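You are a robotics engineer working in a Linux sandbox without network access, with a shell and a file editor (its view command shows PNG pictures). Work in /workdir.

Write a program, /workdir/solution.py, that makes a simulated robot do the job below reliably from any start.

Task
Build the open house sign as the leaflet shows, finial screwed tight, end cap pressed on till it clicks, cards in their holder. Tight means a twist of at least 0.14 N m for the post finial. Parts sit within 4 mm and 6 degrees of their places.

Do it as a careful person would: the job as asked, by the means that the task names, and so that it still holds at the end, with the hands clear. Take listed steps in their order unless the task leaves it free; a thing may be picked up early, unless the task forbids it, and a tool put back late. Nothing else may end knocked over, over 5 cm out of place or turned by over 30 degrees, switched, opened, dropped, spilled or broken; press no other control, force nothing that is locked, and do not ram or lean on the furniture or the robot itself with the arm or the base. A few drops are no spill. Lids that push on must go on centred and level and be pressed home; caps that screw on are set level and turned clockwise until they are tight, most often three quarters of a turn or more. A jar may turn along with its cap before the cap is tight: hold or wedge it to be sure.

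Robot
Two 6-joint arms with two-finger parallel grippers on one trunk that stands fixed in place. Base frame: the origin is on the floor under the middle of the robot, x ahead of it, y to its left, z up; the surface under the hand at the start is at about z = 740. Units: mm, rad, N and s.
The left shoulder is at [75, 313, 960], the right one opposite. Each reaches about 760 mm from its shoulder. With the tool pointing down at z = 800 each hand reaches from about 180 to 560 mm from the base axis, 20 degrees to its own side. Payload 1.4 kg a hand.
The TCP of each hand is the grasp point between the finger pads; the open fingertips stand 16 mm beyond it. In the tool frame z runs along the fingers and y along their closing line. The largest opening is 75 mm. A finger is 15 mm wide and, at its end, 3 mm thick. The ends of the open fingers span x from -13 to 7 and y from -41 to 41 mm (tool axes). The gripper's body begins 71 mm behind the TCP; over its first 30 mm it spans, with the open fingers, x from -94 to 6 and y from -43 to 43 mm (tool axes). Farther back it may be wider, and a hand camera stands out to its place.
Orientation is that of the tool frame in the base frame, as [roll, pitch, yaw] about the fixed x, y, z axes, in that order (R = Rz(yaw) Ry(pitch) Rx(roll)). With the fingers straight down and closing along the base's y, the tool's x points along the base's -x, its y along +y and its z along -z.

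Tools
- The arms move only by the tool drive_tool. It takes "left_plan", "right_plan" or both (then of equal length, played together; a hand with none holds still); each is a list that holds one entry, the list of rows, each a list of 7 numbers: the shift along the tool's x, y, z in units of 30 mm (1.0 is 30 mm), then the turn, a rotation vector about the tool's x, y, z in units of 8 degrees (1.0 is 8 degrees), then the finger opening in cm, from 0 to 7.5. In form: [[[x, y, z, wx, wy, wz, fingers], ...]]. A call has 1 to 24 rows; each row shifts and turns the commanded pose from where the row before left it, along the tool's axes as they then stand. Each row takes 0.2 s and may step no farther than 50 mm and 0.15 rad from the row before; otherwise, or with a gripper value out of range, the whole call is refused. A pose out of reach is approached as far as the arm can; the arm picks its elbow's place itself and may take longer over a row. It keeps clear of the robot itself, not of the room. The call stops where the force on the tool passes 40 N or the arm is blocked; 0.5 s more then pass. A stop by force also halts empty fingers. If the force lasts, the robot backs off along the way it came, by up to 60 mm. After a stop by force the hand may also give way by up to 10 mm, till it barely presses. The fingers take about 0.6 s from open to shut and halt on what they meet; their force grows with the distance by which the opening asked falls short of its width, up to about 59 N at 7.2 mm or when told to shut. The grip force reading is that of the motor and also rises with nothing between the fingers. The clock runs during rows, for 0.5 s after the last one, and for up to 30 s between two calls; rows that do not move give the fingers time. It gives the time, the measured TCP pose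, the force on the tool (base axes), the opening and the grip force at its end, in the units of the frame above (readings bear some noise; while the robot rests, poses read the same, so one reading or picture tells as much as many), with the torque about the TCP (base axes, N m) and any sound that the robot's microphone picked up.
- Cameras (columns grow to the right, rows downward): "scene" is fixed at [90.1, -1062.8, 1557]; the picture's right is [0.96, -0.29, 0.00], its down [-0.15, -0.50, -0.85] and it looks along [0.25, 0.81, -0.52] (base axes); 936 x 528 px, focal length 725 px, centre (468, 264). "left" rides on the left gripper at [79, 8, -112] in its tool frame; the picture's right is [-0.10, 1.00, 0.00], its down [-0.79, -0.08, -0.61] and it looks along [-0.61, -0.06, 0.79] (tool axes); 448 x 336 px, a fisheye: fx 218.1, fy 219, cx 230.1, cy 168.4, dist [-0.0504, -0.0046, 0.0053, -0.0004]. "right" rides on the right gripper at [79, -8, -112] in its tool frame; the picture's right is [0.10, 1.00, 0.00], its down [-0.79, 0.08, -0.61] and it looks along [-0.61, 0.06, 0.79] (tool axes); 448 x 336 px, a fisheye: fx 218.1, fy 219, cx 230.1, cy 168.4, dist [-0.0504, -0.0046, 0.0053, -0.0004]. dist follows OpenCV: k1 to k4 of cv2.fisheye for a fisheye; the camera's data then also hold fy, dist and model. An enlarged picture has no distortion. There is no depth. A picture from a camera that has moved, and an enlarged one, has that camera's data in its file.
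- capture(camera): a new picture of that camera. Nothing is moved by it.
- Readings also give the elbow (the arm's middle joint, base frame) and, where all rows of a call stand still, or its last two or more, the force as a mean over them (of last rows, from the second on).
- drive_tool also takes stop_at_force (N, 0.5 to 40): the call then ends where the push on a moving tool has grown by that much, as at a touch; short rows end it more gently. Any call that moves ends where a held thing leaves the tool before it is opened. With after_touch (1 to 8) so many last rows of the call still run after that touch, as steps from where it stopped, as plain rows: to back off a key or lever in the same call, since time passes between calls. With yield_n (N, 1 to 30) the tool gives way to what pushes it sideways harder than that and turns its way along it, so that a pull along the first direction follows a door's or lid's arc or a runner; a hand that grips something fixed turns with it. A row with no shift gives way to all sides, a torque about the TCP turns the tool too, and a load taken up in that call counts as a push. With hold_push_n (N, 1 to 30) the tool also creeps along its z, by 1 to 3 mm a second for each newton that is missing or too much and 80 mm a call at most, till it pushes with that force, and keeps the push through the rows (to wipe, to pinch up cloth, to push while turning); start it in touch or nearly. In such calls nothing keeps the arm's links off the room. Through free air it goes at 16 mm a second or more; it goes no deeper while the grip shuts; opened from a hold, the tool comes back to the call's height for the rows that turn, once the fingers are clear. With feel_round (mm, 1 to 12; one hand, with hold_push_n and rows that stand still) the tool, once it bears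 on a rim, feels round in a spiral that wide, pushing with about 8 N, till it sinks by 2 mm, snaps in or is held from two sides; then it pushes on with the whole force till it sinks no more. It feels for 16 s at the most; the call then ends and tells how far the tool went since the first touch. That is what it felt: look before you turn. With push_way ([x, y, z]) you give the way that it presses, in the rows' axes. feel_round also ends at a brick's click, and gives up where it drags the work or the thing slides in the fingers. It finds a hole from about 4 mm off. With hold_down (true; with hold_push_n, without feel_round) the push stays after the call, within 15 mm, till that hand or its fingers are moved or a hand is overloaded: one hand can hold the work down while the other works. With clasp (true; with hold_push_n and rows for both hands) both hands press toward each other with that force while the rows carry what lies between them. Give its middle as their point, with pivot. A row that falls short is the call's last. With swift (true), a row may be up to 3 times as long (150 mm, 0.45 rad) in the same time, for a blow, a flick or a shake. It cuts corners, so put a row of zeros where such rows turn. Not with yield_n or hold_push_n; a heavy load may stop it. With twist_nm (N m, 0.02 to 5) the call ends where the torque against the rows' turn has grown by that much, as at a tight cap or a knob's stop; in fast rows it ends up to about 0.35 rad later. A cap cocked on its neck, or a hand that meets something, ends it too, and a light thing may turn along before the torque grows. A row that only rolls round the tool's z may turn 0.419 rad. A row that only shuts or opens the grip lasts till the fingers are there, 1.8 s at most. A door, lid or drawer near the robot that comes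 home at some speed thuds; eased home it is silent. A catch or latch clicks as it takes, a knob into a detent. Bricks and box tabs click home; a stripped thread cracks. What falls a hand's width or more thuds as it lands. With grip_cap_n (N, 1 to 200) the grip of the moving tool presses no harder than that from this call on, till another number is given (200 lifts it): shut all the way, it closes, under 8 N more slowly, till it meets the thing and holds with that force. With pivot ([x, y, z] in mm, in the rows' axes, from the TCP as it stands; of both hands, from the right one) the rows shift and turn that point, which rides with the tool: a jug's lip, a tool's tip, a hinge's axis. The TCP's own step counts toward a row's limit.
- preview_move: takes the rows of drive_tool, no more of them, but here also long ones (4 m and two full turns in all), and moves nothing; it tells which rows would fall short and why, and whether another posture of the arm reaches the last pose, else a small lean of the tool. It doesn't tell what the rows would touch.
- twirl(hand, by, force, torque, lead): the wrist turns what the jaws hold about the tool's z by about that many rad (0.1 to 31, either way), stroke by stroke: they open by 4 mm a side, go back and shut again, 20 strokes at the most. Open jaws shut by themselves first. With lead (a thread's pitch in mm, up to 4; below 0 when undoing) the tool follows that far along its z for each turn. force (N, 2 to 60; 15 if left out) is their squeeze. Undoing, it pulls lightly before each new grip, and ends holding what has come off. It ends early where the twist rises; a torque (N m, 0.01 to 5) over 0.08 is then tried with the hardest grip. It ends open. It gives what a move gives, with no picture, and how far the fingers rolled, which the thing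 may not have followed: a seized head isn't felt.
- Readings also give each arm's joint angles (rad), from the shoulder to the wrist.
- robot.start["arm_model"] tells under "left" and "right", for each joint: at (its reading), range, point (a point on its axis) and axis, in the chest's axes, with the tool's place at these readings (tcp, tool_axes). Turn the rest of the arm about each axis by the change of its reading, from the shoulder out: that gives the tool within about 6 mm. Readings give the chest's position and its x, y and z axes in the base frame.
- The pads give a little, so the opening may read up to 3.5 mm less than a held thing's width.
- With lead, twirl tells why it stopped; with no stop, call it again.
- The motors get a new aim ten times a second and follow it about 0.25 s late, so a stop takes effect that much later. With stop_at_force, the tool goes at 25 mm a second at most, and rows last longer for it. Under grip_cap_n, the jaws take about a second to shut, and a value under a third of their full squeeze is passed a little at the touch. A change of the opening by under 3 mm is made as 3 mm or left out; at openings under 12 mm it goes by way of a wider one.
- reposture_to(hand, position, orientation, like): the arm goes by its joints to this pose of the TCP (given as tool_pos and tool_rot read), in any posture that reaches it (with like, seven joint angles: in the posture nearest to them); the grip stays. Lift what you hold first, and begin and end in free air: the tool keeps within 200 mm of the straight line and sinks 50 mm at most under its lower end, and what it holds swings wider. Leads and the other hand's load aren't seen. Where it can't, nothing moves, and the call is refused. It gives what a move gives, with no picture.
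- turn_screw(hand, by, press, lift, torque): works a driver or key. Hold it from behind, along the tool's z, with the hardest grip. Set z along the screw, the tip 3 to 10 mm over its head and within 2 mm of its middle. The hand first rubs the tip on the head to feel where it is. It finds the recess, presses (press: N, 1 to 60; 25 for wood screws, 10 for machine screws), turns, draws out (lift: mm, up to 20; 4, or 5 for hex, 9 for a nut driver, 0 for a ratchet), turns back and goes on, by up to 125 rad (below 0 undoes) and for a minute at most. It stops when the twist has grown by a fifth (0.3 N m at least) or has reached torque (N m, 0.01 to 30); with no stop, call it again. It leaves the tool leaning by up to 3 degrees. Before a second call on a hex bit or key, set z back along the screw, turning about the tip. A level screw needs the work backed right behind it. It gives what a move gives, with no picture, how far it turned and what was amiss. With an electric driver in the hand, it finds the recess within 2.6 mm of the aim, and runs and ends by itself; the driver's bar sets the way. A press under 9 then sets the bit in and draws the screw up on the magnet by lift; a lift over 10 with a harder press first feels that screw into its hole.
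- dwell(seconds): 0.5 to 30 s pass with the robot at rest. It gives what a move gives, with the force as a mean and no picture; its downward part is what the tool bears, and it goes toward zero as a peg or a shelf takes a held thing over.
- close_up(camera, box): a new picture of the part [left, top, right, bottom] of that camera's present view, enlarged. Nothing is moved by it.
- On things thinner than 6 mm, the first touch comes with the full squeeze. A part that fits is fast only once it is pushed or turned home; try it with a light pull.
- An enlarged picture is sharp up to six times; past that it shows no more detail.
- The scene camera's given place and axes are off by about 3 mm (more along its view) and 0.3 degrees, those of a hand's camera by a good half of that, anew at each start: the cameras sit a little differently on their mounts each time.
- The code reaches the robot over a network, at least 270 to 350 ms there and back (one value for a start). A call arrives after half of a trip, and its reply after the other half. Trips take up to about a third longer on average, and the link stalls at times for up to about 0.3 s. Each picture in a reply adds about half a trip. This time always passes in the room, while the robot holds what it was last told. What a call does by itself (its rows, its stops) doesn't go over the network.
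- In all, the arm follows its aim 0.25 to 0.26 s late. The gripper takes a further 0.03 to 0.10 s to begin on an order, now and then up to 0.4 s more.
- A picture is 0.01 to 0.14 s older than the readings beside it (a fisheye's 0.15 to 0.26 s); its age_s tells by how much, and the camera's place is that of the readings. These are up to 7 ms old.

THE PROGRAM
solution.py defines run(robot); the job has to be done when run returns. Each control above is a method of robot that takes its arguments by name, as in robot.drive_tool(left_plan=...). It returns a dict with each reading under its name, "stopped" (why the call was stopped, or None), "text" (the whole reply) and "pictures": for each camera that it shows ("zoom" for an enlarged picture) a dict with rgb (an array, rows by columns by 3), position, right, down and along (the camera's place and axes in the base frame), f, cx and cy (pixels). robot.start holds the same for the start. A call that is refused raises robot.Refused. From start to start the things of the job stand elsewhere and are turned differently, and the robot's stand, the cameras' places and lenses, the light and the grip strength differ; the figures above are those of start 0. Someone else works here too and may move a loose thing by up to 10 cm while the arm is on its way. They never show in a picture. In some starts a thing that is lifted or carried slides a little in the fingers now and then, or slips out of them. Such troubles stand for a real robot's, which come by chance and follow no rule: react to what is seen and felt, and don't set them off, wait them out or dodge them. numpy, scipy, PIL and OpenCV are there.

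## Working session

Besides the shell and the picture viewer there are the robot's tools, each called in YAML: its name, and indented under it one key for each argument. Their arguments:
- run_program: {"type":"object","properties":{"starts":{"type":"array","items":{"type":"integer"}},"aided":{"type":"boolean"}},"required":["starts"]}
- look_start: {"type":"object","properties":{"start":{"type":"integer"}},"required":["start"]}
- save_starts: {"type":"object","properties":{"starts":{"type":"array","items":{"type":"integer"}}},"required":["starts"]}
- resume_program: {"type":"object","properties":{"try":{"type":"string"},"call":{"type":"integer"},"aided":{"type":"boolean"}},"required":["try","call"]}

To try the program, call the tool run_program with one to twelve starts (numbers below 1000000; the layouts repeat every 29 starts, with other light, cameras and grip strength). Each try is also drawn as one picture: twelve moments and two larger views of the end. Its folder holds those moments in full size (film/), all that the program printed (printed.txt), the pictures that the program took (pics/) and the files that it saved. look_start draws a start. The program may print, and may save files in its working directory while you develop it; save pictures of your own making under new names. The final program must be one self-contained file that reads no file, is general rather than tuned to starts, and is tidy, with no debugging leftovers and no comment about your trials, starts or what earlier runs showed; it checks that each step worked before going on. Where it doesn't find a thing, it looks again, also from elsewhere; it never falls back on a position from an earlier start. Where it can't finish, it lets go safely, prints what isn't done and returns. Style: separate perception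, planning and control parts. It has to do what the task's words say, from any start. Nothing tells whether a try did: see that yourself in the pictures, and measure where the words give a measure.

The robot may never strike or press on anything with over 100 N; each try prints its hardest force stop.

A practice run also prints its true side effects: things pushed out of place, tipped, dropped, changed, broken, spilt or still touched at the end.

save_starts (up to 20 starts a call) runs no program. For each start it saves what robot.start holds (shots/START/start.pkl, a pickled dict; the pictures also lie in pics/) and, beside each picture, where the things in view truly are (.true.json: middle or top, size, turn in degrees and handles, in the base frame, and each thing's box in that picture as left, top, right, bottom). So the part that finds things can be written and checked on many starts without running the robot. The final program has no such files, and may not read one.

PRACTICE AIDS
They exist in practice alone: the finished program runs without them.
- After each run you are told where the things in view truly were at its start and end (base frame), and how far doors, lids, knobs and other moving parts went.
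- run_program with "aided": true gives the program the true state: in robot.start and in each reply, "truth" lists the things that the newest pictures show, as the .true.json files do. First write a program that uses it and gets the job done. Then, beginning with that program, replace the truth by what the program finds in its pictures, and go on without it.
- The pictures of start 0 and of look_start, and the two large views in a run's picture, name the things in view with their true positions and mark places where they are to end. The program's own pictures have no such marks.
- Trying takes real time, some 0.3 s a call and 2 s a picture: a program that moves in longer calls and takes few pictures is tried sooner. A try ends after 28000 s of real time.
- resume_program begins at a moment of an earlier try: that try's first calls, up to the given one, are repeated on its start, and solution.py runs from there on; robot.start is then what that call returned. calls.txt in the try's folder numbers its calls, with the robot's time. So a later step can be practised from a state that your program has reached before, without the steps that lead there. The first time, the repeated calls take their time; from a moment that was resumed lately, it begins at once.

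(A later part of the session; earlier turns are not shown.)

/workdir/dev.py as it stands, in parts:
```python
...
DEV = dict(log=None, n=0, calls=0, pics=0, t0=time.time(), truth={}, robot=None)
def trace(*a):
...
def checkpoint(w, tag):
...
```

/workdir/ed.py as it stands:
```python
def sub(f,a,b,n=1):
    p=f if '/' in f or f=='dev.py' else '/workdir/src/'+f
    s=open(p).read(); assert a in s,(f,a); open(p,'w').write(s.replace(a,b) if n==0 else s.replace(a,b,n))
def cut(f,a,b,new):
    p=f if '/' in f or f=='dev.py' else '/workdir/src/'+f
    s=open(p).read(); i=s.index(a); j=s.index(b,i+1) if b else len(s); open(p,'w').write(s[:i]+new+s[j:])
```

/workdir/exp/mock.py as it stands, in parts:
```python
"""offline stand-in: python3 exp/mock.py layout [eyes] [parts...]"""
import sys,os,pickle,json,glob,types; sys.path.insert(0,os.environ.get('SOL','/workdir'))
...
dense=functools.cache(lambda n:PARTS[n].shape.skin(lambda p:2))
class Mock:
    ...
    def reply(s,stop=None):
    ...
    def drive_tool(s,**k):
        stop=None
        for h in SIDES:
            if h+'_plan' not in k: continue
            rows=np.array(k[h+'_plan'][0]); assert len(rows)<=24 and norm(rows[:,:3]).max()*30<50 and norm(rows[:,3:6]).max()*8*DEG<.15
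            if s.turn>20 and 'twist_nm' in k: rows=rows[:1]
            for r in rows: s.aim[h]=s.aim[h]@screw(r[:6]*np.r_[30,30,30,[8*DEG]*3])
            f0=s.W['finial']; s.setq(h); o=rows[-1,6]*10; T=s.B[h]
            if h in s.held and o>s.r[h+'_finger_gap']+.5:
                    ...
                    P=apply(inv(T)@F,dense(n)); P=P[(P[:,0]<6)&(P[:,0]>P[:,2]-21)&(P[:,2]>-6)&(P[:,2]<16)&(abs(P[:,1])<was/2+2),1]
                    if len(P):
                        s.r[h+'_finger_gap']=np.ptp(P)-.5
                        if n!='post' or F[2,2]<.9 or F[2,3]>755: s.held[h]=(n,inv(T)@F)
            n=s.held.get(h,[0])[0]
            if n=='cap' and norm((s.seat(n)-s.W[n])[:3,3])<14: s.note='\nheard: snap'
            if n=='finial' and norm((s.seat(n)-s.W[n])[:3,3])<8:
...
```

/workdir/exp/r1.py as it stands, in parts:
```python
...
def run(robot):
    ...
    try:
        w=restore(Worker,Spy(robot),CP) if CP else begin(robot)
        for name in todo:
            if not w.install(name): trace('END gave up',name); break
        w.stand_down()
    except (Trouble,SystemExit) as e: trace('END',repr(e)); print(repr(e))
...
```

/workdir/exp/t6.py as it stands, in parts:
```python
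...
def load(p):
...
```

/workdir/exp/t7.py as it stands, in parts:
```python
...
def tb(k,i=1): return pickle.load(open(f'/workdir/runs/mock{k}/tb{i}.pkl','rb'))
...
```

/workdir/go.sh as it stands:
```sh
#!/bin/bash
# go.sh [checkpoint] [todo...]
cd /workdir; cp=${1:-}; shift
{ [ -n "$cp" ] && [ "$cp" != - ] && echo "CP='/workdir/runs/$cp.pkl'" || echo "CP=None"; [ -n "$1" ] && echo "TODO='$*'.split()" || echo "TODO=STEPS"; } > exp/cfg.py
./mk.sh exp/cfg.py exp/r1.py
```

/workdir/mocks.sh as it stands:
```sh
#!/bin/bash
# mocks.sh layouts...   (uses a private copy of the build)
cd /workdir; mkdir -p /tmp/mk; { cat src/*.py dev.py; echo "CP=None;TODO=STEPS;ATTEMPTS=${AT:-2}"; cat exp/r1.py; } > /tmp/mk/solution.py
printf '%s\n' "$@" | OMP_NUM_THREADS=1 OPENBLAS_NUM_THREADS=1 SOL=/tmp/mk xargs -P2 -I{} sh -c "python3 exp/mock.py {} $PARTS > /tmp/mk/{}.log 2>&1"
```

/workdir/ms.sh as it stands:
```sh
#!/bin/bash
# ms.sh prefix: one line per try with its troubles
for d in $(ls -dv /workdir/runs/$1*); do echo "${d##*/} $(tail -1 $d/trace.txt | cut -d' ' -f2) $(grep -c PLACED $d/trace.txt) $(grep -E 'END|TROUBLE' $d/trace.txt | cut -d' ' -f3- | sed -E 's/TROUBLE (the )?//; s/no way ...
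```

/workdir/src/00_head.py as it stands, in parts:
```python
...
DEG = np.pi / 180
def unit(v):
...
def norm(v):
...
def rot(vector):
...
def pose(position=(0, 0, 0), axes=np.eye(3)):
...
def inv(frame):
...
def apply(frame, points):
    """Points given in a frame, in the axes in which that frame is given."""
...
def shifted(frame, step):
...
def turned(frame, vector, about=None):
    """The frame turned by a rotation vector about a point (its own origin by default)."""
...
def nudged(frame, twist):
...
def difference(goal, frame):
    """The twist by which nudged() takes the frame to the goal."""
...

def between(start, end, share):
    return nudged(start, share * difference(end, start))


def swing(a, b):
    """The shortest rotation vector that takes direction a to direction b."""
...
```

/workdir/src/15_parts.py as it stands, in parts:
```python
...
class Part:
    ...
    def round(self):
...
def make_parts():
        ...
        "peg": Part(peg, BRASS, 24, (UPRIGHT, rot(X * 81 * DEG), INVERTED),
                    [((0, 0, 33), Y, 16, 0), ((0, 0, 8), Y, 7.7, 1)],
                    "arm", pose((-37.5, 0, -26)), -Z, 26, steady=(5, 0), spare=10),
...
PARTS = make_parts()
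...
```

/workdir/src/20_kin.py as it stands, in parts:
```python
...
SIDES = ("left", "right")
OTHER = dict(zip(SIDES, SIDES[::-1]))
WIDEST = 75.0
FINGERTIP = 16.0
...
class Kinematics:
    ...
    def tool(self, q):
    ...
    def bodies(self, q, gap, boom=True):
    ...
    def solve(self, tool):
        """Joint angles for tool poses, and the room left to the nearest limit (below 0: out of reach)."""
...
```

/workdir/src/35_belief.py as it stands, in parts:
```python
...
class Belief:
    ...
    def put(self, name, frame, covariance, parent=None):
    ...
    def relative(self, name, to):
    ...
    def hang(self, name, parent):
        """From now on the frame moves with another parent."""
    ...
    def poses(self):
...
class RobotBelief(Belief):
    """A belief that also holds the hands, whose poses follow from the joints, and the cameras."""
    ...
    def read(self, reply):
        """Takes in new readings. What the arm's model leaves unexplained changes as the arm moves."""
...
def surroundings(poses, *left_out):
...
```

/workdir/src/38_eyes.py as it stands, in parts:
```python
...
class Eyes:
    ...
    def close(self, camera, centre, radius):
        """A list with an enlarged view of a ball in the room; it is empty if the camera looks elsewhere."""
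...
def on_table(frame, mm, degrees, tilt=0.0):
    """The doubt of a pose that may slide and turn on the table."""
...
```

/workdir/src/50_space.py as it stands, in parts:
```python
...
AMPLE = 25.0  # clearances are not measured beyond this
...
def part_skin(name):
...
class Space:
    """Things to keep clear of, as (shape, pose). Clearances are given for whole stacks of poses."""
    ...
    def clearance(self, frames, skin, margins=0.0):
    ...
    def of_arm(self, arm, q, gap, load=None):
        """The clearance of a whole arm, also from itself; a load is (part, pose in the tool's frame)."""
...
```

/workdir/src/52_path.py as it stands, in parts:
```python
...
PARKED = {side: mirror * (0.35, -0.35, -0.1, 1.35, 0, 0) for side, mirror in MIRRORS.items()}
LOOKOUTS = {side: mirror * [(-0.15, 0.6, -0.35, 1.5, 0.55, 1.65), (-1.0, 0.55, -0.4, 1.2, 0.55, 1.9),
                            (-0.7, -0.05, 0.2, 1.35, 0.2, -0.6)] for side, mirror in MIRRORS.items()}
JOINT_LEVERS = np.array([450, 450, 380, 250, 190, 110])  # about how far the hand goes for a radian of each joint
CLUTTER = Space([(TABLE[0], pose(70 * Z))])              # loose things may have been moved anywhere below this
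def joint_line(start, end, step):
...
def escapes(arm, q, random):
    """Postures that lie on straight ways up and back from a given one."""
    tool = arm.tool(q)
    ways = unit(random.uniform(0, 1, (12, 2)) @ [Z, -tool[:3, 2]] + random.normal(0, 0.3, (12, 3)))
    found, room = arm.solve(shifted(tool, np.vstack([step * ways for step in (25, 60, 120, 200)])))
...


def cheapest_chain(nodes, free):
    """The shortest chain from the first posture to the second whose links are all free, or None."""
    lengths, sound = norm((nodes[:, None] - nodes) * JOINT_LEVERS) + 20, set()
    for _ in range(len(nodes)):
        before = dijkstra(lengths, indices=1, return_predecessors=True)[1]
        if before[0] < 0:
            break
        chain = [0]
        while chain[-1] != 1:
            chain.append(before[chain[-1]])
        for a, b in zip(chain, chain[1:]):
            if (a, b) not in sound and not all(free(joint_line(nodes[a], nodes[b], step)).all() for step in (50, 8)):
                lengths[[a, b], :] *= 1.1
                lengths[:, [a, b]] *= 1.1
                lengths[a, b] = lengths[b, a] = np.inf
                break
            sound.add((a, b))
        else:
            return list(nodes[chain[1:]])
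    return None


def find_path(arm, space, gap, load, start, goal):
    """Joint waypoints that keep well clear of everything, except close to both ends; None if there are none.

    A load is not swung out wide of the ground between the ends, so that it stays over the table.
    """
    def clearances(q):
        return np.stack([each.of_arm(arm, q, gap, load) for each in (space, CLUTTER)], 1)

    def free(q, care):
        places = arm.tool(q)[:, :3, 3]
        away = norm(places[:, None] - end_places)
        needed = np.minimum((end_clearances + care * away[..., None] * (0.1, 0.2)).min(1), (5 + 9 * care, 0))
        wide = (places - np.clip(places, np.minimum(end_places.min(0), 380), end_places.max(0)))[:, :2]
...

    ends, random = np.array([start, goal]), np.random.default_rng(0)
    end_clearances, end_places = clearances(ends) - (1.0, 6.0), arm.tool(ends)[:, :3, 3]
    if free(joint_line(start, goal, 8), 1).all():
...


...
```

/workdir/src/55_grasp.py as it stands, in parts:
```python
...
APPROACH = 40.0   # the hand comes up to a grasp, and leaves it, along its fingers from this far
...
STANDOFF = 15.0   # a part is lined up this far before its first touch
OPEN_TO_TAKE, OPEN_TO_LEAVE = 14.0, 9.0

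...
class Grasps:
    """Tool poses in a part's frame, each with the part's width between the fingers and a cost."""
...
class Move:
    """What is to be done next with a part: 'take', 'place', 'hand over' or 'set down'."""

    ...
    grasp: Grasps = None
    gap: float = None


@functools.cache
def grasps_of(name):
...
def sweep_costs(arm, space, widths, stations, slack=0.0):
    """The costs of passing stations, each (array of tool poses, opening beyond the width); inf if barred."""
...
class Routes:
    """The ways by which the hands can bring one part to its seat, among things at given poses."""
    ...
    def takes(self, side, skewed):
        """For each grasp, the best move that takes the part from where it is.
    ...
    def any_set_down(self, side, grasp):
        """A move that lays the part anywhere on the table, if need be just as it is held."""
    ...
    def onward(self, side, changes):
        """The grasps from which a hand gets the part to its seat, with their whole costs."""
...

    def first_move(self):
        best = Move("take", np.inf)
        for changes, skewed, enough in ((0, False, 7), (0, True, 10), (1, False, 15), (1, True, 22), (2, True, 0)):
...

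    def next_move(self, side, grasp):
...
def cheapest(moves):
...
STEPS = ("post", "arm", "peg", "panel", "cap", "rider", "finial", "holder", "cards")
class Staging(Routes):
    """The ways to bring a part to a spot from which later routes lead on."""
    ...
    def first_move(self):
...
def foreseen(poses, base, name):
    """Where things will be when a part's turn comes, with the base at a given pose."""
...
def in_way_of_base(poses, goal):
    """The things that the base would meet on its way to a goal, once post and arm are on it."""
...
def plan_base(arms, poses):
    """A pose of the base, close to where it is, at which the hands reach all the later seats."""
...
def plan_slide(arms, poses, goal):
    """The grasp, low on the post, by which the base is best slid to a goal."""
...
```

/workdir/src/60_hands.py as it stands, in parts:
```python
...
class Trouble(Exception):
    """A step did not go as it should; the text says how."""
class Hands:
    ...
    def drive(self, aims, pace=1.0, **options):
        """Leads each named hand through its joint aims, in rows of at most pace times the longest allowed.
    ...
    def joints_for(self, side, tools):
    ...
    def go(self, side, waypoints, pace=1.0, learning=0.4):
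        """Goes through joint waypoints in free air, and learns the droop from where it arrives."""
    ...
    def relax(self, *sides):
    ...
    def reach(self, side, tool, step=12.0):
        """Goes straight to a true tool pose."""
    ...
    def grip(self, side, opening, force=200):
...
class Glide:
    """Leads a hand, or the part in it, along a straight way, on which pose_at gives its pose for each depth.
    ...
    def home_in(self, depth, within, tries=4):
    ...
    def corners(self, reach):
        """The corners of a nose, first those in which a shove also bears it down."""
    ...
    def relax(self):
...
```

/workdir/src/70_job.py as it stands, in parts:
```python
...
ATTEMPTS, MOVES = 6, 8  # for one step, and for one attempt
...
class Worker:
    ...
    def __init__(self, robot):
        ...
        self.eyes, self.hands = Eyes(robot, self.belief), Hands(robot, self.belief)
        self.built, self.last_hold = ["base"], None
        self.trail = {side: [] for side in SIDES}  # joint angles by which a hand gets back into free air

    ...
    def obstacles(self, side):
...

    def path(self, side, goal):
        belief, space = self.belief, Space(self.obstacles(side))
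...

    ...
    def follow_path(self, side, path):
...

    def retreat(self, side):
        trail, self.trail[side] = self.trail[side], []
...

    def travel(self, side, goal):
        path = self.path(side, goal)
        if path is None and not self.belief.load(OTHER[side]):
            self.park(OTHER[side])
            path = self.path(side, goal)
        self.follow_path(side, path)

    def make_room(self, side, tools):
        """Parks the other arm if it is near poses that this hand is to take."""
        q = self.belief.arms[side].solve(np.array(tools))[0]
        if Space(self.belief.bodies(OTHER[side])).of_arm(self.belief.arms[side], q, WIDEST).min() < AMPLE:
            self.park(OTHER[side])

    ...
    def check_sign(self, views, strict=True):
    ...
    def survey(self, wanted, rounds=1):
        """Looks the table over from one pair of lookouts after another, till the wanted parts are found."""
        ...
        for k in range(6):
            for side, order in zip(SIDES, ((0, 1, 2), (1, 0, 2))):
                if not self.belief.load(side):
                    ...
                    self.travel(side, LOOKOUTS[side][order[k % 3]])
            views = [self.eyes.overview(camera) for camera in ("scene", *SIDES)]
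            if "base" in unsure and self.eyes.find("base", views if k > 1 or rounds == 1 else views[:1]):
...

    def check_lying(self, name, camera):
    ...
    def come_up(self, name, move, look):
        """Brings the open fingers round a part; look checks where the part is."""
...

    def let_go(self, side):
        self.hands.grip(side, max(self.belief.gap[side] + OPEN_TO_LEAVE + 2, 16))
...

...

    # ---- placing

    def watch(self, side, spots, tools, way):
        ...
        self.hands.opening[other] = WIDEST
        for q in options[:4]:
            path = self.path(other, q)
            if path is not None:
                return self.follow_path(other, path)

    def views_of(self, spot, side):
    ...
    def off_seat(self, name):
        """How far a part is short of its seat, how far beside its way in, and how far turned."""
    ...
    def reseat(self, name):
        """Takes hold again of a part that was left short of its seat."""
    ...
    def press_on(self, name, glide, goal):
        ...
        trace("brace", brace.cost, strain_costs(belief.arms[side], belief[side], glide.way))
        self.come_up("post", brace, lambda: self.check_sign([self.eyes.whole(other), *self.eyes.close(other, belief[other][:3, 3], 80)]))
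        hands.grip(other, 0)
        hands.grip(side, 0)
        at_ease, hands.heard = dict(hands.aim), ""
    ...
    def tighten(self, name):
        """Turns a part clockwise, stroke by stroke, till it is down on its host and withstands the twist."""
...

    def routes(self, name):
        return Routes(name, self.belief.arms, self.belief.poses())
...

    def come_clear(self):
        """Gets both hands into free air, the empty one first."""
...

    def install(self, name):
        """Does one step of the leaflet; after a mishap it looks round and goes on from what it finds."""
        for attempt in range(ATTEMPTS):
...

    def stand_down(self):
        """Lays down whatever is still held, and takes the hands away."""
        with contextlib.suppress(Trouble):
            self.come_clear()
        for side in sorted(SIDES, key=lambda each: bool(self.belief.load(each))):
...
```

```bash
cd /workdir && cat exp/t6.py | head -20; python3 - <<'E'
exec(open('/workdir/exp/t7.py').read())
def cp(p):
    k,b,t,h,st=pickle.load(open(f'/workdir/runs/{p}.pkl','rb')); B=RobotBelief(st)
    for s,f in b.pop('arms').items(): B.arms[s].flaws=f
    vars(B).update(b); return B
ims=[]
for c in (43,183,252):
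    B=cp(f'037_start10/cp_{c}'); print(B['peg'][:3,3],B['peg'][:3,2],B['panel'][:3,3],B['arm'][:3,3],B.arms['left'].flaws[:6]/DEG)
B=cp('037_start10/cp_183'); R=Routes('peg',B.arms,B.poses()); print(len(R.onward('left',0)),[sum(np.isfinite(m.cost) for m in R.takes(h,True)) for h in SIDES],R.first_move().cost)
E
awk '$1>=183 && $1<=235' runs/037_start10/trace.txt | grep -E 'peg' | cut -c1-90
```

```text
import sys,pickle,types; sys.path.insert(0,'/workdir')
from solution import *
def load(p):
    r=types.SimpleNamespace(); return restore(Worker,r,'/workdir/runs/'+p+'.pkl')
if __name__=='__main__':
    w=load(sys.argv[1]); B=w.belief; side=B.parent['post']; print(side,B.q[side]); print(B[side]); p=B['post'][:3,3]; print(p)
    J=B.arms[side].jacobian(B.q[side],p)[:3]; print(J); C=J/Hands.STIFFNESS@J.T/1000*1.3; print(C,np.linalg.eigh(C))
[534.45 160.38 739.99] [-0. -0.  1.] [473.91 170.33 744.11] [253.99 -68.58 768.  ] [ 0.39  0.43 -0.78 -3.95 -1.68 -0.67]
[535.   160.39 739.99] [-0. -0.  1.] [474.2  170.87 744.14] [495.23  -7.75 923.88] [ 0.43 -0.11 -0.   -4.57 -1.31 -0.56]
[531.08 163.04 762.42] [-0.  0.  1.] [473.62 170.61 744.23] [494.99  -8.09 923.83] [ 0.41 -0.12 -0.02 -4.61 -1.32 -0.57]
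4 [np.int64(44), np.int64(0)] inf
183 345s MOVE peg take None inf
183 345s TROUBLE no way is found to bring the peg to its place
209 370s fit#102 peg n208 f66 w49 moved 0.4mm 0.0deg
209 373s MOVE peg take None inf
209 373s TROUBLE no way is found to bring the peg to its place
235 393s fit#114 peg n208 f66 w49 moved 0.1mm 0.0deg
235 396s MOVE peg take left 17.83
```

```bash
cd /workdir && PYTHONPATH=/workdir python3 - <<'E'
from ed import *
sub('15_parts.py',"[((0, 0, 33), Y, 16, 0), ((0, 0, 8), Y, 7.7, 1)]","[((x, 0, 33 + abs(x) / 2), Y, 16, abs(x) / 2) for x in (-2, 0, 2)] + [((0, 0, 8), Y, 7.7, 1)]")
# ---------- nudging
sub('55_grasp.py','''    def first_move(self):
        best = Move("take", np.inf)''','''    def pushed(self, spot, step):
        """Where the part comes to lie when a fingertip shoves one spot of it by a step."""
        at, gyration = self.poses[self.name], 0.62 * self.part.shape.radius
        for k in range(10):
            middle = apply(at, self.part.shape.middle)
            lever = np.cross(Z, spot + k * step / 10 - middle) / gyration
            slide = np.linalg.solve(np.eye(3) + np.outer(lever, lever), step / 10)
            at = shifted(turned(at, lever @ slide / gyration * Z, middle), slide)
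        return at

    def shoves(self):
        """Moves by which shut fingers may shove the lying part along, low down on its sides."""
        at, whole = self.poses[self.name], Space(surroundings(self.poses))
        points = apply(at, self.part.shape.vertices)
        ahead = unit(min(at[:3, :3].T, key=lambda axis: abs(axis[2])) * (1, 1, 0))
        for quarter, share, length in itertools.product(range(4), (0.12, 0.5, 0.88), (20, 40)):
            way = rot(quarter * np.pi / 2 * Z) @ ahead
            axes = np.c_[way, np.cross(way, Z), -Z]
            low, high = (points @ axes).min(0), (points @ axes).max(0)
            spot = axes @ (low[0], low[1] + share * (high[1] - low[1]), high[2] - min(6, (high[2] - low[2]) / 2))
            leans = np.array([axes @ rot(yaw * DEG * Z) @ rot(lean * DEG * Y) @ rot(roll * DEG * Z) for yaw in range(-150, 181, 30)
                              for lean in (0, 20, 35, 50) for roll in (0, 90, -90)])
            tips = corners((-5, -3, FINGERTIP), (6, 3, FINGERTIP)) @ np.swapaxes(leans, 1, 2) @ axes
            tools = pose(spot - np.c_[tips[..., 0].max(1), tips[..., 1].mean(1), tips[..., 2].max(1)] @ axes.T, leans)
            starts = shifted(tools, -RUN_UP * way)
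            for side, arm in self.arms.items():
                costs = (sweep_costs(arm, whole, 0, [(starts, 0), (shifted(starts, APPROACH * Z), 0)])
                         + sweep_costs(arm, self.space, 0, [(starts, 0), (shifted(tools, length * way), 0)]))
                if np.isfinite(costs).any():
                    yield Move("shove", costs.min(), self.pushed(spot, length * way), side, tool=tools[costs.argmin()], step=length * way)

    def best_shove(self):
        """The shove after which the part is best taken."""
        moves = [Move("shove", np.inf)]
        for move in self.shoves():
            if self.neighbours.clearance(move.part[None], part_skin(self.name))[0] > 2:
                then = Routes(self.name, self.arms, {**self.poses, self.name: move.part})
                moves.append(replace(move, cost=move.cost / 3 + cheapest(then.takes(move.side, True)).cost))
        return cheapest(moves)

    def first_move(self):
        best = Move("take", np.inf)''')
sub('55_grasp.py','''    gap: float = None
''','''    gap: float = None
    tool: np.ndarray = None  # of a shove: the tool's pose at the first touch, and its step from there
    step: np.ndarray = None
''')
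sub('55_grasp.py',"'take', 'place', 'hand over' or 'set down'","'take', 'shove', 'place', 'hand over' or 'set down'")
sub('55_grasp.py',"OPEN_TO_TAKE, OPEN_TO_LEAVE =","RUN_UP = 8.0      # and a shoving fingertip this far\nOPEN_TO_TAKE, OPEN_TO_LEAVE =")
# ---------- getting about
cut('70_job.py','    def path(self, side, goal):','    def retreat(','''    def go_if_free(self, side, goal):
        """Takes an arm to a posture. False, with nothing moved, if no free way is found."""
        belief, space = self.belief, Space(self.obstacles(side))
        arm, gap, load = belief.arms[side], max(belief.gap[side], self.hands.opening[side]), belief.load(side)
        if Space(belief.bodies(OTHER[side])).of_arm(arm, goal[None], gap, load)[0] < 0:
            return False
        if path := find_path(arm, space, gap, load, belief.q[side], goal):
            self.trail[side] = np.vstack([joint_line(*leg, 40) for leg in zip([belief.q[side], *path], path)])
            self.hands.go(side, path, pace=0.8 if load else 1.0)
            self.trail[side] = path[-1:]
        return bool(path)

    def park(self, side):
        return np.abs(self.belief.q[side] - PARKED[side]).max() < 0.1 or self.go_if_free(side, PARKED[side])

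''')
cut('70_job.py','    def travel(self, side, goal):','    def make_room(','''    def travel(self, side, goal):
        """Takes an arm to a posture; empty hands that bar the way are parked first."""
        for idle in ((), (OTHER[side],), (side, OTHER[side])):
            for each in idle:
                if not self.belief.load(each):
                    self.park(each)
            if self.go_if_free(side, goal):
                return
        raise Trouble(f"the {side} arm finds no free way")

''')
sub('70_job.py','''WIDEST).min() < AMPLE:
            self.park(OTHER[side])''','''WIDEST).min() < AMPLE:
            self.travel(OTHER[side], PARKED[OTHER[side]])''')
sub('70_job.py','''        for q in options[:4]:
            path = self.path(other, q)
            if path is not None:
                return self.follow_path(other, path)
''','''        any(self.go_if_free(other, q) for q in options[:4])
''')
cut('70_job.py','            for side, order in zip(SIDES','            views = [self.eyes.overview','''            waiting = [(side, LOOKOUTS[side][order[k % 3]]) for side, order in zip(SIDES, ((0, 1, 2), (1, 0, 2)))
                       if not self.belief.load(side)]
            for side, lookout in waiting * 2:
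                self.hands.opening[side] = WIDEST
                if np.abs(self.belief.q[side] - lookout).max() > 0.1 and not self.go_if_free(side, lookout):
                    self.park(side)
''')
sub('70_job.py','''    # ---- placing
''','''    def shove(self, name, move):
        side, way = move.side, unit(move.step)
        start = shifted(move.tool, -RUN_UP * way)
        self.make_room(side, [start])
        self.travel(side, self.hands.joints_for(side, shifted(start, APPROACH * Z)))
        on_part = inv(self.belief[name]) @ start
        if not self.check_lying(name, side):
            raise Trouble(f"the {name} isn't where it was")
        self.hands.grip(side, 0)
        Glide(self.hands, side, side, lambda depth: shifted(self.belief[name] @ on_part, -depth * Z)).home_in(0, 2, tries=2)
        self.hands.reach(side, shifted(self.belief[name] @ on_part, RUN_UP * way + move.step), step=4)
        self.hands.reach(side, shifted(self.belief[side], APPROACH * Z - RUN_UP * way))
        self.belief.put(name, move.part, on_table(move.part, 6, 12, 0.5))
        self.survey([name])

    def slide_base(self, goal):
        """Draws the base to a goal by its post; each pull adds what the arm's bending left undone."""
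        belief, hands = self.belief, self.hands
        move = plan_slide(belief.arms, belief.poses(), goal)
        if not np.isfinite(move.cost) or in_way_of_base(belief.poses(), goal):
            raise Trouble("the base can't be drawn closer")
        side = move.side
        self.park(OTHER[side])
        self.hold_post(move)
        start, hold = belief["base"], belief.relative(side, "base")[0]
        asked = now = start
        for share in (1, 0.7, 0.7, 0.7):
            asked, before = nudged(asked, share * difference(goal, now)), asked
            track = np.array([between(before, asked, k / 12) for k in range(1, 13)])
            hands.drive({side: hands.joints_for(side, track @ hold) + hands.droop[side]}, pace=0.12)
            now = nudged(start, difference(belief[side] @ inv(hold), start) * (1, 1, 0, 0, 0, 1))
            trace("slide", difference(goal, belief[side] @ inv(hold)) / (1, 1, 1, DEG, DEG, DEG), hands.reply[f"{side}_contact_force"])
            if alike(goal, now, 4, 1.5):
                break
        belief.put("base", now, on_table(now, 4, 2))
        hands.relax(side)
        self.let_go(side)
        self.survey([])

    # ---- placing
''')
sub('70_job.py','''        self.come_up("post", brace, lambda: self.check_sign([self.eyes.whole(other), *self.eyes.close(other, belief[other][:3, 3], 80)]))
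        hands.grip(other, 0)
''','''        if not np.isfinite(brace.cost):
            raise Trouble("the post can't be held")
        self.hold_post(brace)
''')
sub('70_job.py','''    def let_go(self, side):''','''    def hold_post(self, move):
        def look():
            self.check_sign([self.eyes.whole(move.side), *self.eyes.close(move.side, self.belief[move.side][:3, 3], 80)])

        self.come_up("post", move, look)
        self.hands.grip(move.side, 0)

    def let_go(self, side):''')
sub('00_head.py','''def between(start''','''def alike(one, other, mm, degrees):
    twist = difference(one, other)
    return norm(twist[:3]) < mm and norm(twist[3:]) < degrees * DEG


def between(start''')
cut('70_job.py','    def routes(self, name):','    def come_clear(','''    def routes(self, name, slack=0.0):
        return Routes(name, self.belief.arms, self.belief.poses(), slack=slack)

    def grasp_in(self, side):
        return Grasps(inv(self.belief.load(side)[1])[None], np.array([self.belief.gap[side] + 1]), np.zeros(1))

    def make_move(self, name, routes_with):
        """Makes the next move along routes, if need be with narrower margins, and tells its kind."""
        side = self.belief.parent[name]
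        for slack in (0.0, 2.0):
            routes = routes_with(slack)
            move = routes.next_move(side, self.grasp_in(side)) if side else routes.first_move()
            if np.isfinite(move.cost):
                break
        else:
            move = routes.any_set_down(side, self.grasp_in(side)) if side else routes.best_shove()
        trace("MOVE", name, move.kind, side or move.side, move.cost, slack or "", "staging" * isinstance(routes, Staging))
        if not np.isfinite(move.cost):
            raise Trouble(f"no way is found to bring the {name} to its place")
        if side:
            {"place": self.place, "hand over": self.hand_over, "set down": self.set_down}[move.kind](name, side, move)
        else:
            {"take": self.take, "shove": self.shove}[move.kind](name, move)
        checkpoint(self, name + " " + move.kind)
        return move.kind

    def sits(self, name):
        short, aside, turn = self.off_seat(name)
        if name == "finial":
            short -= np.clip(short, 0, 7)
        return self.belief.parent[name] not in SIDES and np.hypot(short, aside) < 3.2 and turn < 5.5 * DEG

    def install(self, name):
        """Does one step of the leaflet."""
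        for _ in range(MOVES):
            if self.sits(name):
                break
            if self.belief.parent[name] == PARTS[name].host:
                trace("MOVE reseat", name, *self.off_seat(name))
                self.reseat(name)
            else:
                self.make_move(name, functools.partial(self.routes, name))
        if not self.sits(name):
            raise Trouble(f"the {name} doesn't get to its place")
        if name not in self.built:
            trace("PLACED", name, *np.divide(self.off_seat(name), (1, 1, DEG)))
            self.belief.hang(name, PARTS[name].host)
            self.built.append(name)
        if name == "finial":
            self.tighten(name)

    def stage(self, name, base):
        """Moves a part to a better spot if the sign would shut it in, or the base run into it on its way to a pose."""
        def later(slack):
            poses = self.belief.poses()
            return Routes(name, self.belief.arms, foreseen(poses, base, name), surroundings(poses, name), slack)

        def staging(slack):
            return Staging(later(slack), self.belief.poses())

        for _ in range(MOVES):
            if not self.belief.parent[name] and name not in in_way_of_base(self.belief.poses(), base):
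                cost = later(0).first_move().cost
                if cost < 18 or np.isfinite(cost) and cost < staging(0).first_move().cost + 4:
                    return
            if self.make_move(name, staging) == "set down":
                return

''')
cut('70_job.py','''    def install(self, name):
        """Does one step of the leaflet; after''','    def stand_down(','''    def persist(self, action, name, *arguments, attempts=ATTEMPTS):
        """Does something with a part; after a mishap it looks round and goes on from what it finds. True once it is done."""
        for _ in range(attempts):
            try:
                if self.upset or not {"base", name} <= {*self.belief.local}:
                    self.come_clear()
                    if missing := {"base", name} & {*self.survey([name])}:
                        raise Trouble(f"the {missing.pop()} isn't found")
                self.upset = False
                action(name, *arguments)
                return True
            except Trouble as trouble:
                trace("TROUBLE", trouble)
                print(f"At the {name}: {trouble}.")
                self.upset = True
        return False

    def bring_near(self, name, goal):
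        for _ in range(2):
            if not alike(goal, self.belief[name], 7, 2.2):
                self.slide_base(goal)

    def clear_the_way(self, base):
        for name in STEPS[2:]:
            if PARTS[name].steady and name in self.belief.local and not self.persist(self.stage, name, base, attempts=3):
                self.stand_down()

    def build(self):
        """Goes through the leaflet's steps in their order, and gives back those that aren't done."""
        if not self.persist(lambda name: None, "base"):
            return STEPS
        base = plan_base(self.belief.arms, self.belief.poses())
        stays = alike(base, self.belief["base"], 0.1, 0.1)
        trace("BASE", difference(base, self.belief["base"])[[0, 1, 5]] / (1, 1, DEG))
        for count, name in enumerate(STEPS):
            if name not in DEV.get("todo", STEPS): continue
            if name in ("post", "peg"):
                self.clear_the_way(self.belief["base"] if stays else base)
            if name == "peg" and not stays:
                self.persist(self.bring_near, "base", base, attempts=2)
            if not self.persist(self.install, name):
                return STEPS[count:]
        return ()

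''')
sub('70_job.py','self.built, self.last_hold = ["base"], None','self.built, self.last_hold, self.upset = ["base"], None, False')
sub('70_job.py','''            with contextlib.suppress(Trouble):
                self.park(side)''','''            with contextlib.suppress(Trouble):
                self.travel(side, PARKED[side])''')
cut('exp/r1.py',"        for name in todo:","        w.stand_down","        DEV['todo']=todo; left=w.build()\n        if left: trace('END gave up',left[0])\n")
sub('exp/mock.py',"""                    if len(P):
""","""                    if len(P):
                        if not PARTS[n].round and not(n=='post' and F[2,2]>.9):
                            L=max((g*F[:3,:3]@p[1] for p in PARTS[n].pinches for g in(1,-1)),key=lambda l:l@T[:3,1]); F=turned(F,swing(L,T[:3,1]),T[:3,3])
                            P=apply(inv(T)@F,dense(n)); P=P[(P[:,0]<6)&(P[:,0]>P[:,2]-21)&(P[:,2]>-6)&(P[:,2]<16)&(abs(P[:,1])<was/2+2),1]
""")
E
./go.sh -; time ./mocks.sh $(seq 0 14); ./ms.sh mock
```

```text
Still running in the background as job /tmp/bash_jobs.1000/548ca0409f0b (pid 8784).
```

```bash
cd /workdir && grep -E 'fit#[0-9]+ (cards|rider|panel) ' runs/037_start10/trace.txt | cut -d' ' -f3,4 | tr '\n' ' '; n=$(grep -E 'fit#[0-9]+ cards ' runs/037_start10/trace.txt | tail -2 | head -1| sed -E 's/.*fit#([0-9]+).*/\1/'); m=$(grep -E 'fit#[0-9]+ rider ' runs/037_start10/trace.txt | tail -1 | sed -E 's/.*fit#([0-9]+).*/\1/'); a=$(grep -E 'fit#[0-9]+ rider ' runs/037_start10/trace.txt | head -1 | sed -E 's/.*fit#([0-9]+).*/\1/');  b=$(grep -E 'fit#[0-9]+ cards ' runs/037_start10/trace.txt | head -1 | sed -E 's/.*fit#([0-9]+).*/\1/'); python3 - <<E
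import cv2,numpy as np
r=[cv2.imread('/workdir/runs/037_start10/f%03d.jpg'%k) for k in ($n,$m,$a,$b)]
t=[r[0][:,448:896],r[0][:,1344:1792],r[1][:,448:896],r[1][:,1344:1792],r[2][:,:448],r[2][:,-448:],r[3][:,:448],r[3][:,-448:]]
cv2.imwrite('/workdir/v/a.png',cv2.resize(np.vstack([np.hstack(t[:4]),np.hstack(t[4:])]),None,fx=.75,fy=.75,interpolation=cv2.INTER_AREA))
E
```

```text
fit#9 panel fit#10 rider fit#14 cards fit#20 cards fit#21 panel fit#26 rider fit#32 cards fit#33 panel fit#38 rider fit#72 panel fit#73 rider fit#75 cards fit#96 panel fit#97 rider fit#99 cards fit#108 panel fit#109 rider fit#111 cards fit#154 panel fit#156 panel fit#158 panel fit#159 panel fit#160 panel fit#162 panel fit#164 panel fit#166 panel fit#168 panel fit#170 panel fit#172 panel fit#174 panel fit#176 panel fit#178 panel fit#180 panel fit#200 rider fit#202 rider fit#208 rider fit#210 cards fit#213 rider fit#219 rider fit#221 cards fit#224 rider fit#226 rider fit#228 rider fit#230 rider fit#232 rider fit#234 rider fit#236 rider fit#238 rider fit#266 cards fit#268 cards fit#270 cards fit#272 cards fit#274 cards fit#276 cards fit#278 cards fit#280 cards 
```

View /workdir/v/a.png

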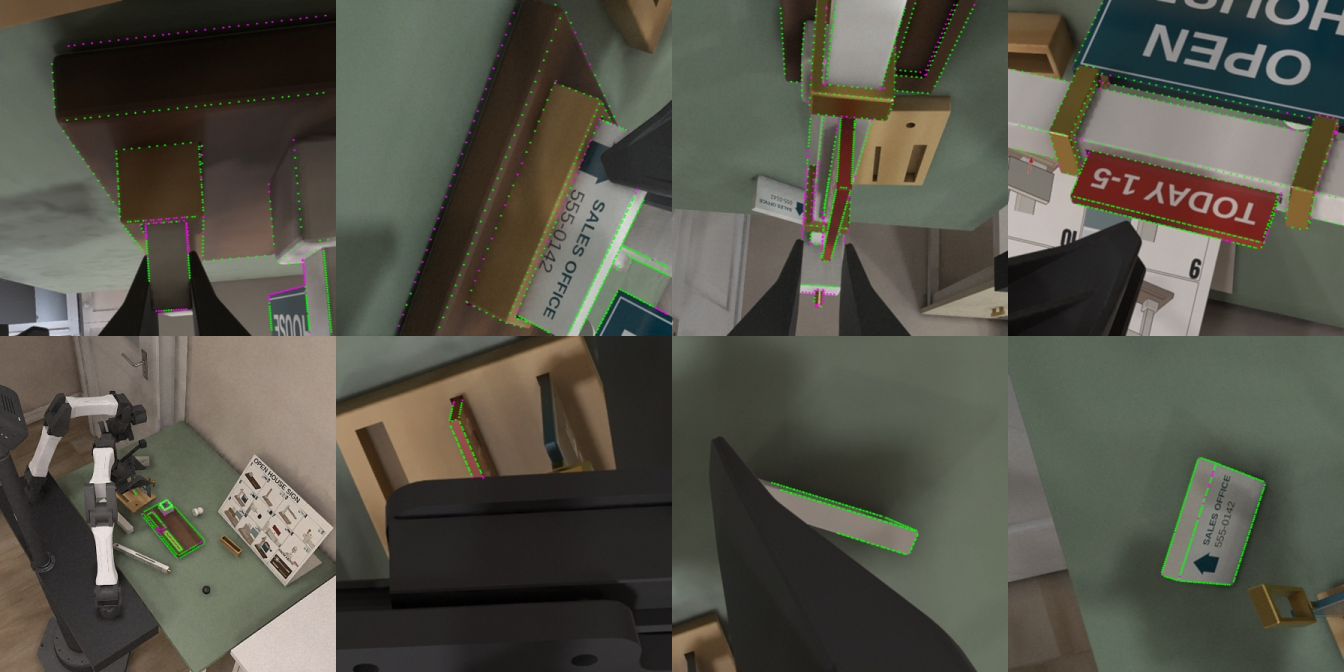

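```bash
cd /workdir && sed -n '1,100p' src/30_view.py; grep -n 'def \|^class \|^[A-Z]' src/10_shape.py; ./ms.sh mock
```

```text
# ======================================================================================
# Perception: pictures and colours
# ======================================================================================

# For each paint: its log red/green and log blue/green beyond those of the table (mean and
# covariance), and the range of its brightness as a multiple of the table's.
PALETTE = np.array([np.concatenate(row) for _, row in sorted({
    GREEN: ((0.0, 0.0), (0.03, 0.035, 0.0), (0.25, 1.5)),
    WHITE: ((0.115, 0.10), (0.035, 0.045, 0.2), (0.48, 3.0)),
    BROWN: ((0.35, -0.07), (0.08, 0.08, -0.5), (0.15, 0.85)),
    TAN: ((0.30, -0.26), (0.06, 0.1, -0.6), (0.36, 1.6)),
    BRASS: ((0.3, -0.55), (0.1, 0.22, -0.3), (0.12, 2.4)),
    TEAL: ((-0.25, 0.15), (0.17, 0.08, -0.6), (0.25, 1.0)),
    RED: ((0.85, -0.12), (0.26, 0.16, -0.3), (0.3, 1.6)),
    BLACK: ((0.11, 0.1), (0.055, 0.075, 0.2), (0.1, 0.55)),
    LABEL: ((0.25, -0.31), (0.05, 0.09, -0.3), (0.55, 1.8)),
    ANY: ((0.0, 0.0), (99, 99, 0.0), (1e-3, 1e3)),
}.items())], np.float32)


def tone(rgb):
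    """Log red/green, log blue/green and log brightness."""
    logs = np.log(rgb + np.float32(4))
    return np.stack([logs[..., 0] - logs[..., 1], logs[..., 2] - logs[..., 1], np.log(rgb.mean(-1) + 4)], -1)


def camera_pose(data):
    axes = np.array([data["right"], data["down"], data["along"]]).T
    return pose(data["position"], Rotation.from_matrix(axes).as_matrix())


class Picture:
    """A picture with its lens; points are given in the camera's frame."""

    def __init__(self, data, table_tone=None):
        self.rgb = np.asarray(data["rgb"], np.float32)
        self.size = np.array(self.rgb.shape[1::-1])
        self.focal = np.array([data["f"], data.get("fy", data["f"])])
        self.centre = np.array([data["cx"], data["cy"]]) - 0.5
        self.bulge = np.r_[data["dist"][::-1], 1] if data.get("model") == "fisheye" else None
        self.table_tone = self.find_table_tone(table_tone)

    def find_table_tone(self, expected):
        """The tone of the green table top, against which the other colours are judged."""
        tones = tone(cv2.resize(self.rgb, None, fx=0.2, fy=0.2, interpolation=cv2.INTER_AREA)).reshape(-1, 3)
        tones = tones[tones[:, 2] > min(np.log(45), np.median(tones[:, 2]) - 0.01)]
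        if expected is None:
            greenness = -1.5 * tones[:, 0] - 0.5 * tones[:, 1] - np.abs(tones[:, 0] - tones[:, 1]) / 4
            expected = np.median(tones[greenness >= np.percentile(greenness, 92)], 0)
        green = norm(tones[:, :2] - expected[:2]) < 0.06
        if green.mean() < 0.04:
            return np.r_[expected[:2], np.log(105)]
        return np.r_[np.median(tones[green, :2], 0), np.percentile(tones[green, 2], 65)]

    def likeness(self, rgb, paints):
        """From 0 to 1: how well colours agree with paints."""
        mean_a, mean_b, wide_a, wide_b, tie, darkest, brightest = np.moveaxis(PALETTE[paints], -1, 0)
        tones = tone(rgb) - self.table_tone.astype(np.float32)
        grain = 1.2 / (rgb.mean(-1) + 4)
        a, b = (tones[..., 0] - mean_a) / np.hypot(wide_a, grain), (tones[..., 1] - mean_b) / np.hypot(wide_b, grain)
        shade = np.maximum(np.maximum(np.log(darkest) - tones[..., 2], tones[..., 2] - np.log(brightest)), 0)
        misfit = (a * a + b * b - 2 * tie * a * b) / (1 - tie * tie) + (shade / 0.12) ** 2
        return 1 / (1 + (misfit / 9) ** 2)

    def project(self, points):
        if self.bulge is None:
            flat = points[..., :2] / np.maximum(points[..., 2:], 1e-3)
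        else:
            angle = np.arctan2(norm(points[..., :2]), points[..., 2])
            flat = unit(points[..., :2]) * (angle * np.polyval(self.bulge, np.minimum(angle, 1.6) ** 2))[..., None]
        return flat * self.focal + self.centre

    def rays(self, pixels):
        flat = (pixels - self.centre) / self.focal
        if self.bulge is None:
            return unit(np.concatenate([flat, np.ones_like(flat[..., :1])], -1))
        angles = np.linspace(0, 1.6, 200)
        angle = np.interp(norm(flat), angles * np.polyval(self.bulge, angles ** 2), angles)[..., None]
        return np.concatenate([unit(flat) * np.sin(angle), np.cos(angle)], -1)

    def shows(self, pixels, margin=4):
        inside = ((pixels > margin) & (pixels < self.size - 1 - margin)).all(-1)
        return inside if self.bulge is None else inside & (norm((pixels - self.centre) / self.focal) < 0.98)

    def colours(self, pixels):
        """The colours at an array (rows by columns by 2) of pixels."""
        return cv2.remap(self.rgb, pixels.astype(np.float32), None, cv2.INTER_LINEAR, borderMode=cv2.BORDER_REPLICATE)


def cast(things, rays):
    """Distance and paint of the first hit along rays; things are (shape, pose in the camera's frame)."""
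    far, paint = np.full(len(rays), np.inf), np.full(len(rays), ANY)
    for shape, frame in things:
        reach, colour = shape.cast(inv(frame)[:3, 3], rays @ frame[:3, :3])
        paint, far = np.where(reach < far, colour, paint), np.minimum(far, reach)
    return far, paint


# ======================================================================================
# Perception: fitting a shape's edges to pictures
5:GREEN, WHITE, BROWN, TAN, BRASS, TEAL, RED, BLACK, LABEL, ANY = range(10)
8:def corners(low, high):
12:def circle(count):
17:def carve(low, high, cut_low, cut_high):
32:class Shape:
40:    def __init__(self):
45:    def solid(self, points, paint):
58:    def rows(points, tangents, normal_a, normal_b, fillet, number):
62:    def edge(self, points, tangents, normal_a, normal_b, fillet=0.0):
66:    def line(self, start, end, normal_a, normal_b, fillet=0.0):
71:    def block(self, low, high, paint, fillet=0.0, pockets=()):
91:    def sticker(self, low, high, paint, normal):
98:    def ring(self, frame, radius, normal_a, normal_b, fillet=0.0):
107:    def hole(self, at, normal, radius):
110:    def rod(self, frame, profile, paint, fillet=0.0):
121:    def dome(self, centre, radii, paint):
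127:    def wedge(self, points, paint):
137:    def rims(self, eye):
160:    def outline(self, eye):
173:    def cast(self, eye, rays):
188:    def distance(self, points):
193:    def skin(self, spacing):
mock0 60s 9 
mock1 142s 7 6 right arm finds no free way|END gave up holder|
mock2 196s 7 6 right arm finds no free way|END gave up holder|
mock3 209s 8 6 left arm finds no free way|END gave up cards|
mock4 136s 7 6 left arm finds no free way|END gave up holder|
mock5 90s 9 
mock6 174s 7 6 right arm finds no free way|END gave up holder|
mock7 59s 9 
mock8 49s 9 
mock9 77s 2 3 NOWAY holder|
mock10 59s 9 
mock11 17s 2 
mock12 27s 9 
mock13 12s 2 2 NOWAY peg|END gave up peg|
mock14 22s 6 2 NOWAY finial|END gave up finial|
```

```bash
cd /workdir && python3 - <<'E'
exec(open('exp/t7.py').read())
for k in (1,2,3,4,6):
    B,built,(arm,space,gap,load,a,b)=tb(k); h='left' if arm.origin[1]>0 else 'right'
    print(k,h,load and load[0],gap,arm.tool(a)[:3,3],arm.tool(b)[:3,3],space.of_arm(arm,np.array([a,b]),gap,load),CLUTTER.of_arm(arm,np.array([a,b]),gap,load))
    for e in (a,b):
        q=escapes(arm,e,np.random.default_rng(0)); print('  ',len(q),space.of_arm(arm,q,gap,load)[::4].round(),CLUTTER.of_arm(arm,q,gap,load)[::4].round())
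E
```

```text
1 right holder 25.5 [ 394.65 -487.2   791.5 ] [430.98 -75.95 801.39] [25.    5.93] [-43.13 -33.  ]
   47 [25. 25. 25. 25. 25. 25. 25. 25. 25. 25. 25. 25.] [-20. -19. -21.  11.  16.  10.  25.  25.  25.  25.  25.  25.]
   16 [-6.  6. 17. 25.] [-10.  -9. -19.  -0.]
2 right holder 25.499999999999993 [ 531.09 -374.11  788.25] [431.07 -28.13 797.76] [25.   -1.97] [-42.66 -33.  ]
   25 [25. 25. 25. 25. 25.  4. 25.] [-19. -18. -20. -20.  15.  25.  25.]
   18 [-6.  0. 17. 19. 25.] [-10.  -8. -19.  23.  25.]
3 left cards 12.5 [615.17 247.16 809.51] [431.18  74.22 843.37] [25.    3.76] [-44.26 -10.  ]
   46 [25. 25. 25. 25. 25. 25. 25. 25. 25. 25. 25. 25.] [-20. -23. -20.  15.   6.  14.  25.  25.  25.  25.  25.  25.]
   48 [ 4. 11.  5.  5. 25. 13. -4. 25.  4. -3. 25. 13.] [11. 12. 10. 25. 25. 25. 25. 25. 25. 25. 25. 25.]
4 left holder 25.5 [ 283.67 -144.67  791.4 ] [431.24  25.34 800.81] [24.33  8.04] [-42.69 -33.  ]
   42 [14. 25. 15.  2. 25.  5. 25. 25. 25. 25.  3.] [-21. -18. -22.   9.  16.   8.  25.  25.  25.  25.  25.]
   41 [ 7. -1. 12. 15. 14. -4. 25. 25. 25. 25. -5.] [-11. -10. -11.  24.  23.  25.  25.  25.  25.  25.  25.]
6 right holder 25.5 [ 508.9  -517.35  791.65] [430.91 -75.97 801.28] [25.    5.45] [-44.28 -33.  ]
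   23 [25. 25. 25. 25. 25. 25.] [-21. -20. -22.  12. -11.  22.]
   19 [-6.  6. -5. 25. 25.] [-10.  -8. -11. -11.  12.]
```

```bash
cd /workdir && kill -- -$(cat /tmp/bash_jobs.1000/548ca0409f0b/pid); mkdir -p exp/cases; for k in 1 2 3 4 6; do cp runs/mock$k/tb1.pkl exp/cases/path$k.pkl; done; PYTHONPATH=/workdir python3 - <<'E'
from ed import *
sub('52_path.py',"random.uniform(0, 1, (12, 2)) @ [Z, -tool[:3, 2]] + random.normal(0, 0.3, (12, 3)))","random.uniform(0.2, 1, (24, 2)) @ [Z, -tool[:3, 2]] + random.normal(0, (1, 1, 0.2), (24, 3)))")
sub('52_path.py',"(end_clearances + care * away[..., None] * (0.1, 0.2)).min(1)","(end_clearances - (5 - 4 * care, 6) + care * away[..., None] * (0.1, 0.2)).min(1)")
sub('52_path.py',"clearances(ends) - (1.0, 6.0),","clearances(ends),")
E
./go.sh -; python3 - <<'E'
exec(open('exp/t7.py').read())
cc=S.cheapest_chain
def c2(n,f):
    t=time.time(); r=cc(n,f); print('  ',len(n),r and len(r),'%.1fs'%(time.time()-t),[sum(f(joint_line(n[e],x,8)).all() for x in n[2:]) for e in (0,1)] if not r else ''); return r
S.cheapest_chain=c2
for k in (1,2,3,4,6):
    print(k); find_path(*pickle.load(open(f'exp/cases/path{k}.pkl','rb'))[2])
E
```

```text
1
   112 None 1.2s [np.int64(81), np.int64(9)]
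   192 None 2.0s [np.int64(131), np.int64(27)]
   331 None 3.9s [np.int64(213), np.int64(56)]
2
   112 None 1.1s [np.int64(63), np.int64(19)]
   191 None 2.0s [np.int64(114), np.int64(46)]
   336 None 4.0s [np.int64(193), np.int64(90)]
3
   175 None 1.6s [np.int64(102), np.int64(34)]
   250 4 2.4s 
4
   122 None 1.0s [np.int64(66), np.int64(19)]
   164 None 1.5s [np.int64(99), np.int64(33)]
   304 4 3.0s 
6
   93 None 1.0s [np.int64(59), np.int64(10)]
   178 None 1.9s [np.int64(123), np.int64(25)]
   309 None 3.9s [np.int64(208), np.int64(65)]
```

```bash
cd /workdir && PYTHONPATH=/workdir python3 - <<'E'
from ed import *
cut('52_path.py','def cheapest_chain(','def find_path(','''def cheapest_chain(nodes, free):
    """The shortest chain from the first posture to the second whose links are all free, or None."""
    spans = norm((nodes[:, None] - nodes) * JOINT_LEVERS)
    lengths, tried = np.full(spans.shape, np.inf), np.eye(len(nodes), dtype=bool)
    is_sound = functools.cache(lambda a, b: free(joint_line(nodes[a], nodes[b], 8)).all())
    for end in (1, 0) * 4:
        reached = np.isfinite(dijkstra(lengths, indices=end))
        outer = np.flatnonzero(~reached)
        inner = np.where(reached & ~tried, spans, np.inf)[outer].argmin(1)
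        outer, inner = (each[~tried[outer, inner]] for each in (outer, inner))
        tried[outer, inner] = tried[inner, outer] = True
        for share in (0.5, 0.1, 0.25, 0.75, 0.04, 0.9, 0.17, 0.37, 0.62):
            keep = free(nodes[inner] + share * (nodes[outer] - nodes[inner]))
            outer, inner = outer[keep], inner[keep]
        lengths[outer, inner] = lengths[inner, outer] = spans[outer, inner] + 20
        while (before := dijkstra(lengths, indices=1, return_predecessors=True)[1])[0] >= 0:
            chain = [0]
            while chain[-1] != 1 and is_sound(chain[-1], before[chain[-1]]):
                chain.append(before[chain[-1]])
            if chain[-1] == 1:
                return list(nodes[cut_short(chain, is_sound)[1:]])
            lengths[chain[-1], before[chain[-1]]] = lengths[before[chain[-1]], chain[-1]] = np.inf
    return None


def cut_short(chain, is_sound):
    far = max((k for k in range(1, len(chain)) if is_sound(chain[0], chain[k])), default=0)
    return chain[:1] + (cut_short(chain[far:], is_sound) if far else [])


''')
E
./go.sh -; cat > exp/t11.py <<'E'
exec(open('exp/t7.py').read())
cc=S.cheapest_chain
def c2(n,f):
    t=time.time(); r=cc(n,f); print('  ',len(n),r and len(r),'%.1fs'%(time.time()-t),end=''); return r
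S.cheapest_chain=c2
for k in (1,2,3,4,6):
    a=pickle.load(open(f'exp/cases/path{k}.pkl','rb'))[2]; print(k,a[4],a[5],end=''); p=find_path(*a); print(p and a[0].tool(np.array(p))[:,:3,3].round().tolist())
E
python3 exp/t11.py
```

```text
1 [-0.25  0.61  0.37  0.56 -0.35 -1.71] [ 0.72  1.15 -0.71  1.36 -0.25 -0.83]   112 3 0.3s[[412.0, -302.0, 1147.0], [334.0, -47.0, 866.0], [431.0, -76.0, 801.0]]
2 [-0.3   1.12 -0.66  1.18  0.15  1.19] [ 0.75  1.18 -0.82  1.32 -0.12 -0.82]   112 3 0.3s[[387.0, -314.0, 937.0], [321.0, -120.0, 937.0], [431.0, -28.0, 798.0]]
3 [-0.2   0.82 -0.03  0.02  0.49 -0.47] [-0.33  0.53  0.27  0.4  -0.82  1.08]   175 3 0.3s[[453.0, 122.0, 1170.0], [423.0, 141.0, 943.0], [431.0, 74.0, 843.0]]
4 [-0.87  0.9  -0.09  0.59 -0.52 -1.86] [-0.39  0.72  0.23  0.4  -0.49 -2.02]   122 3 0.2s[[239.0, -32.0, 910.0], [383.0, 44.0, 831.0], [431.0, 25.0, 801.0]]
6 [-0.64  1.23 -0.83  1.2   0.34  1.06] [ 0.71  1.12 -0.66  1.32 -0.23 -0.84]   93 4 0.4s[[503.0, -521.0, 816.0], [440.0, -277.0, 1155.0], [334.0, -48.0, 866.0], [431.0, -76.0, 801.0]]
```

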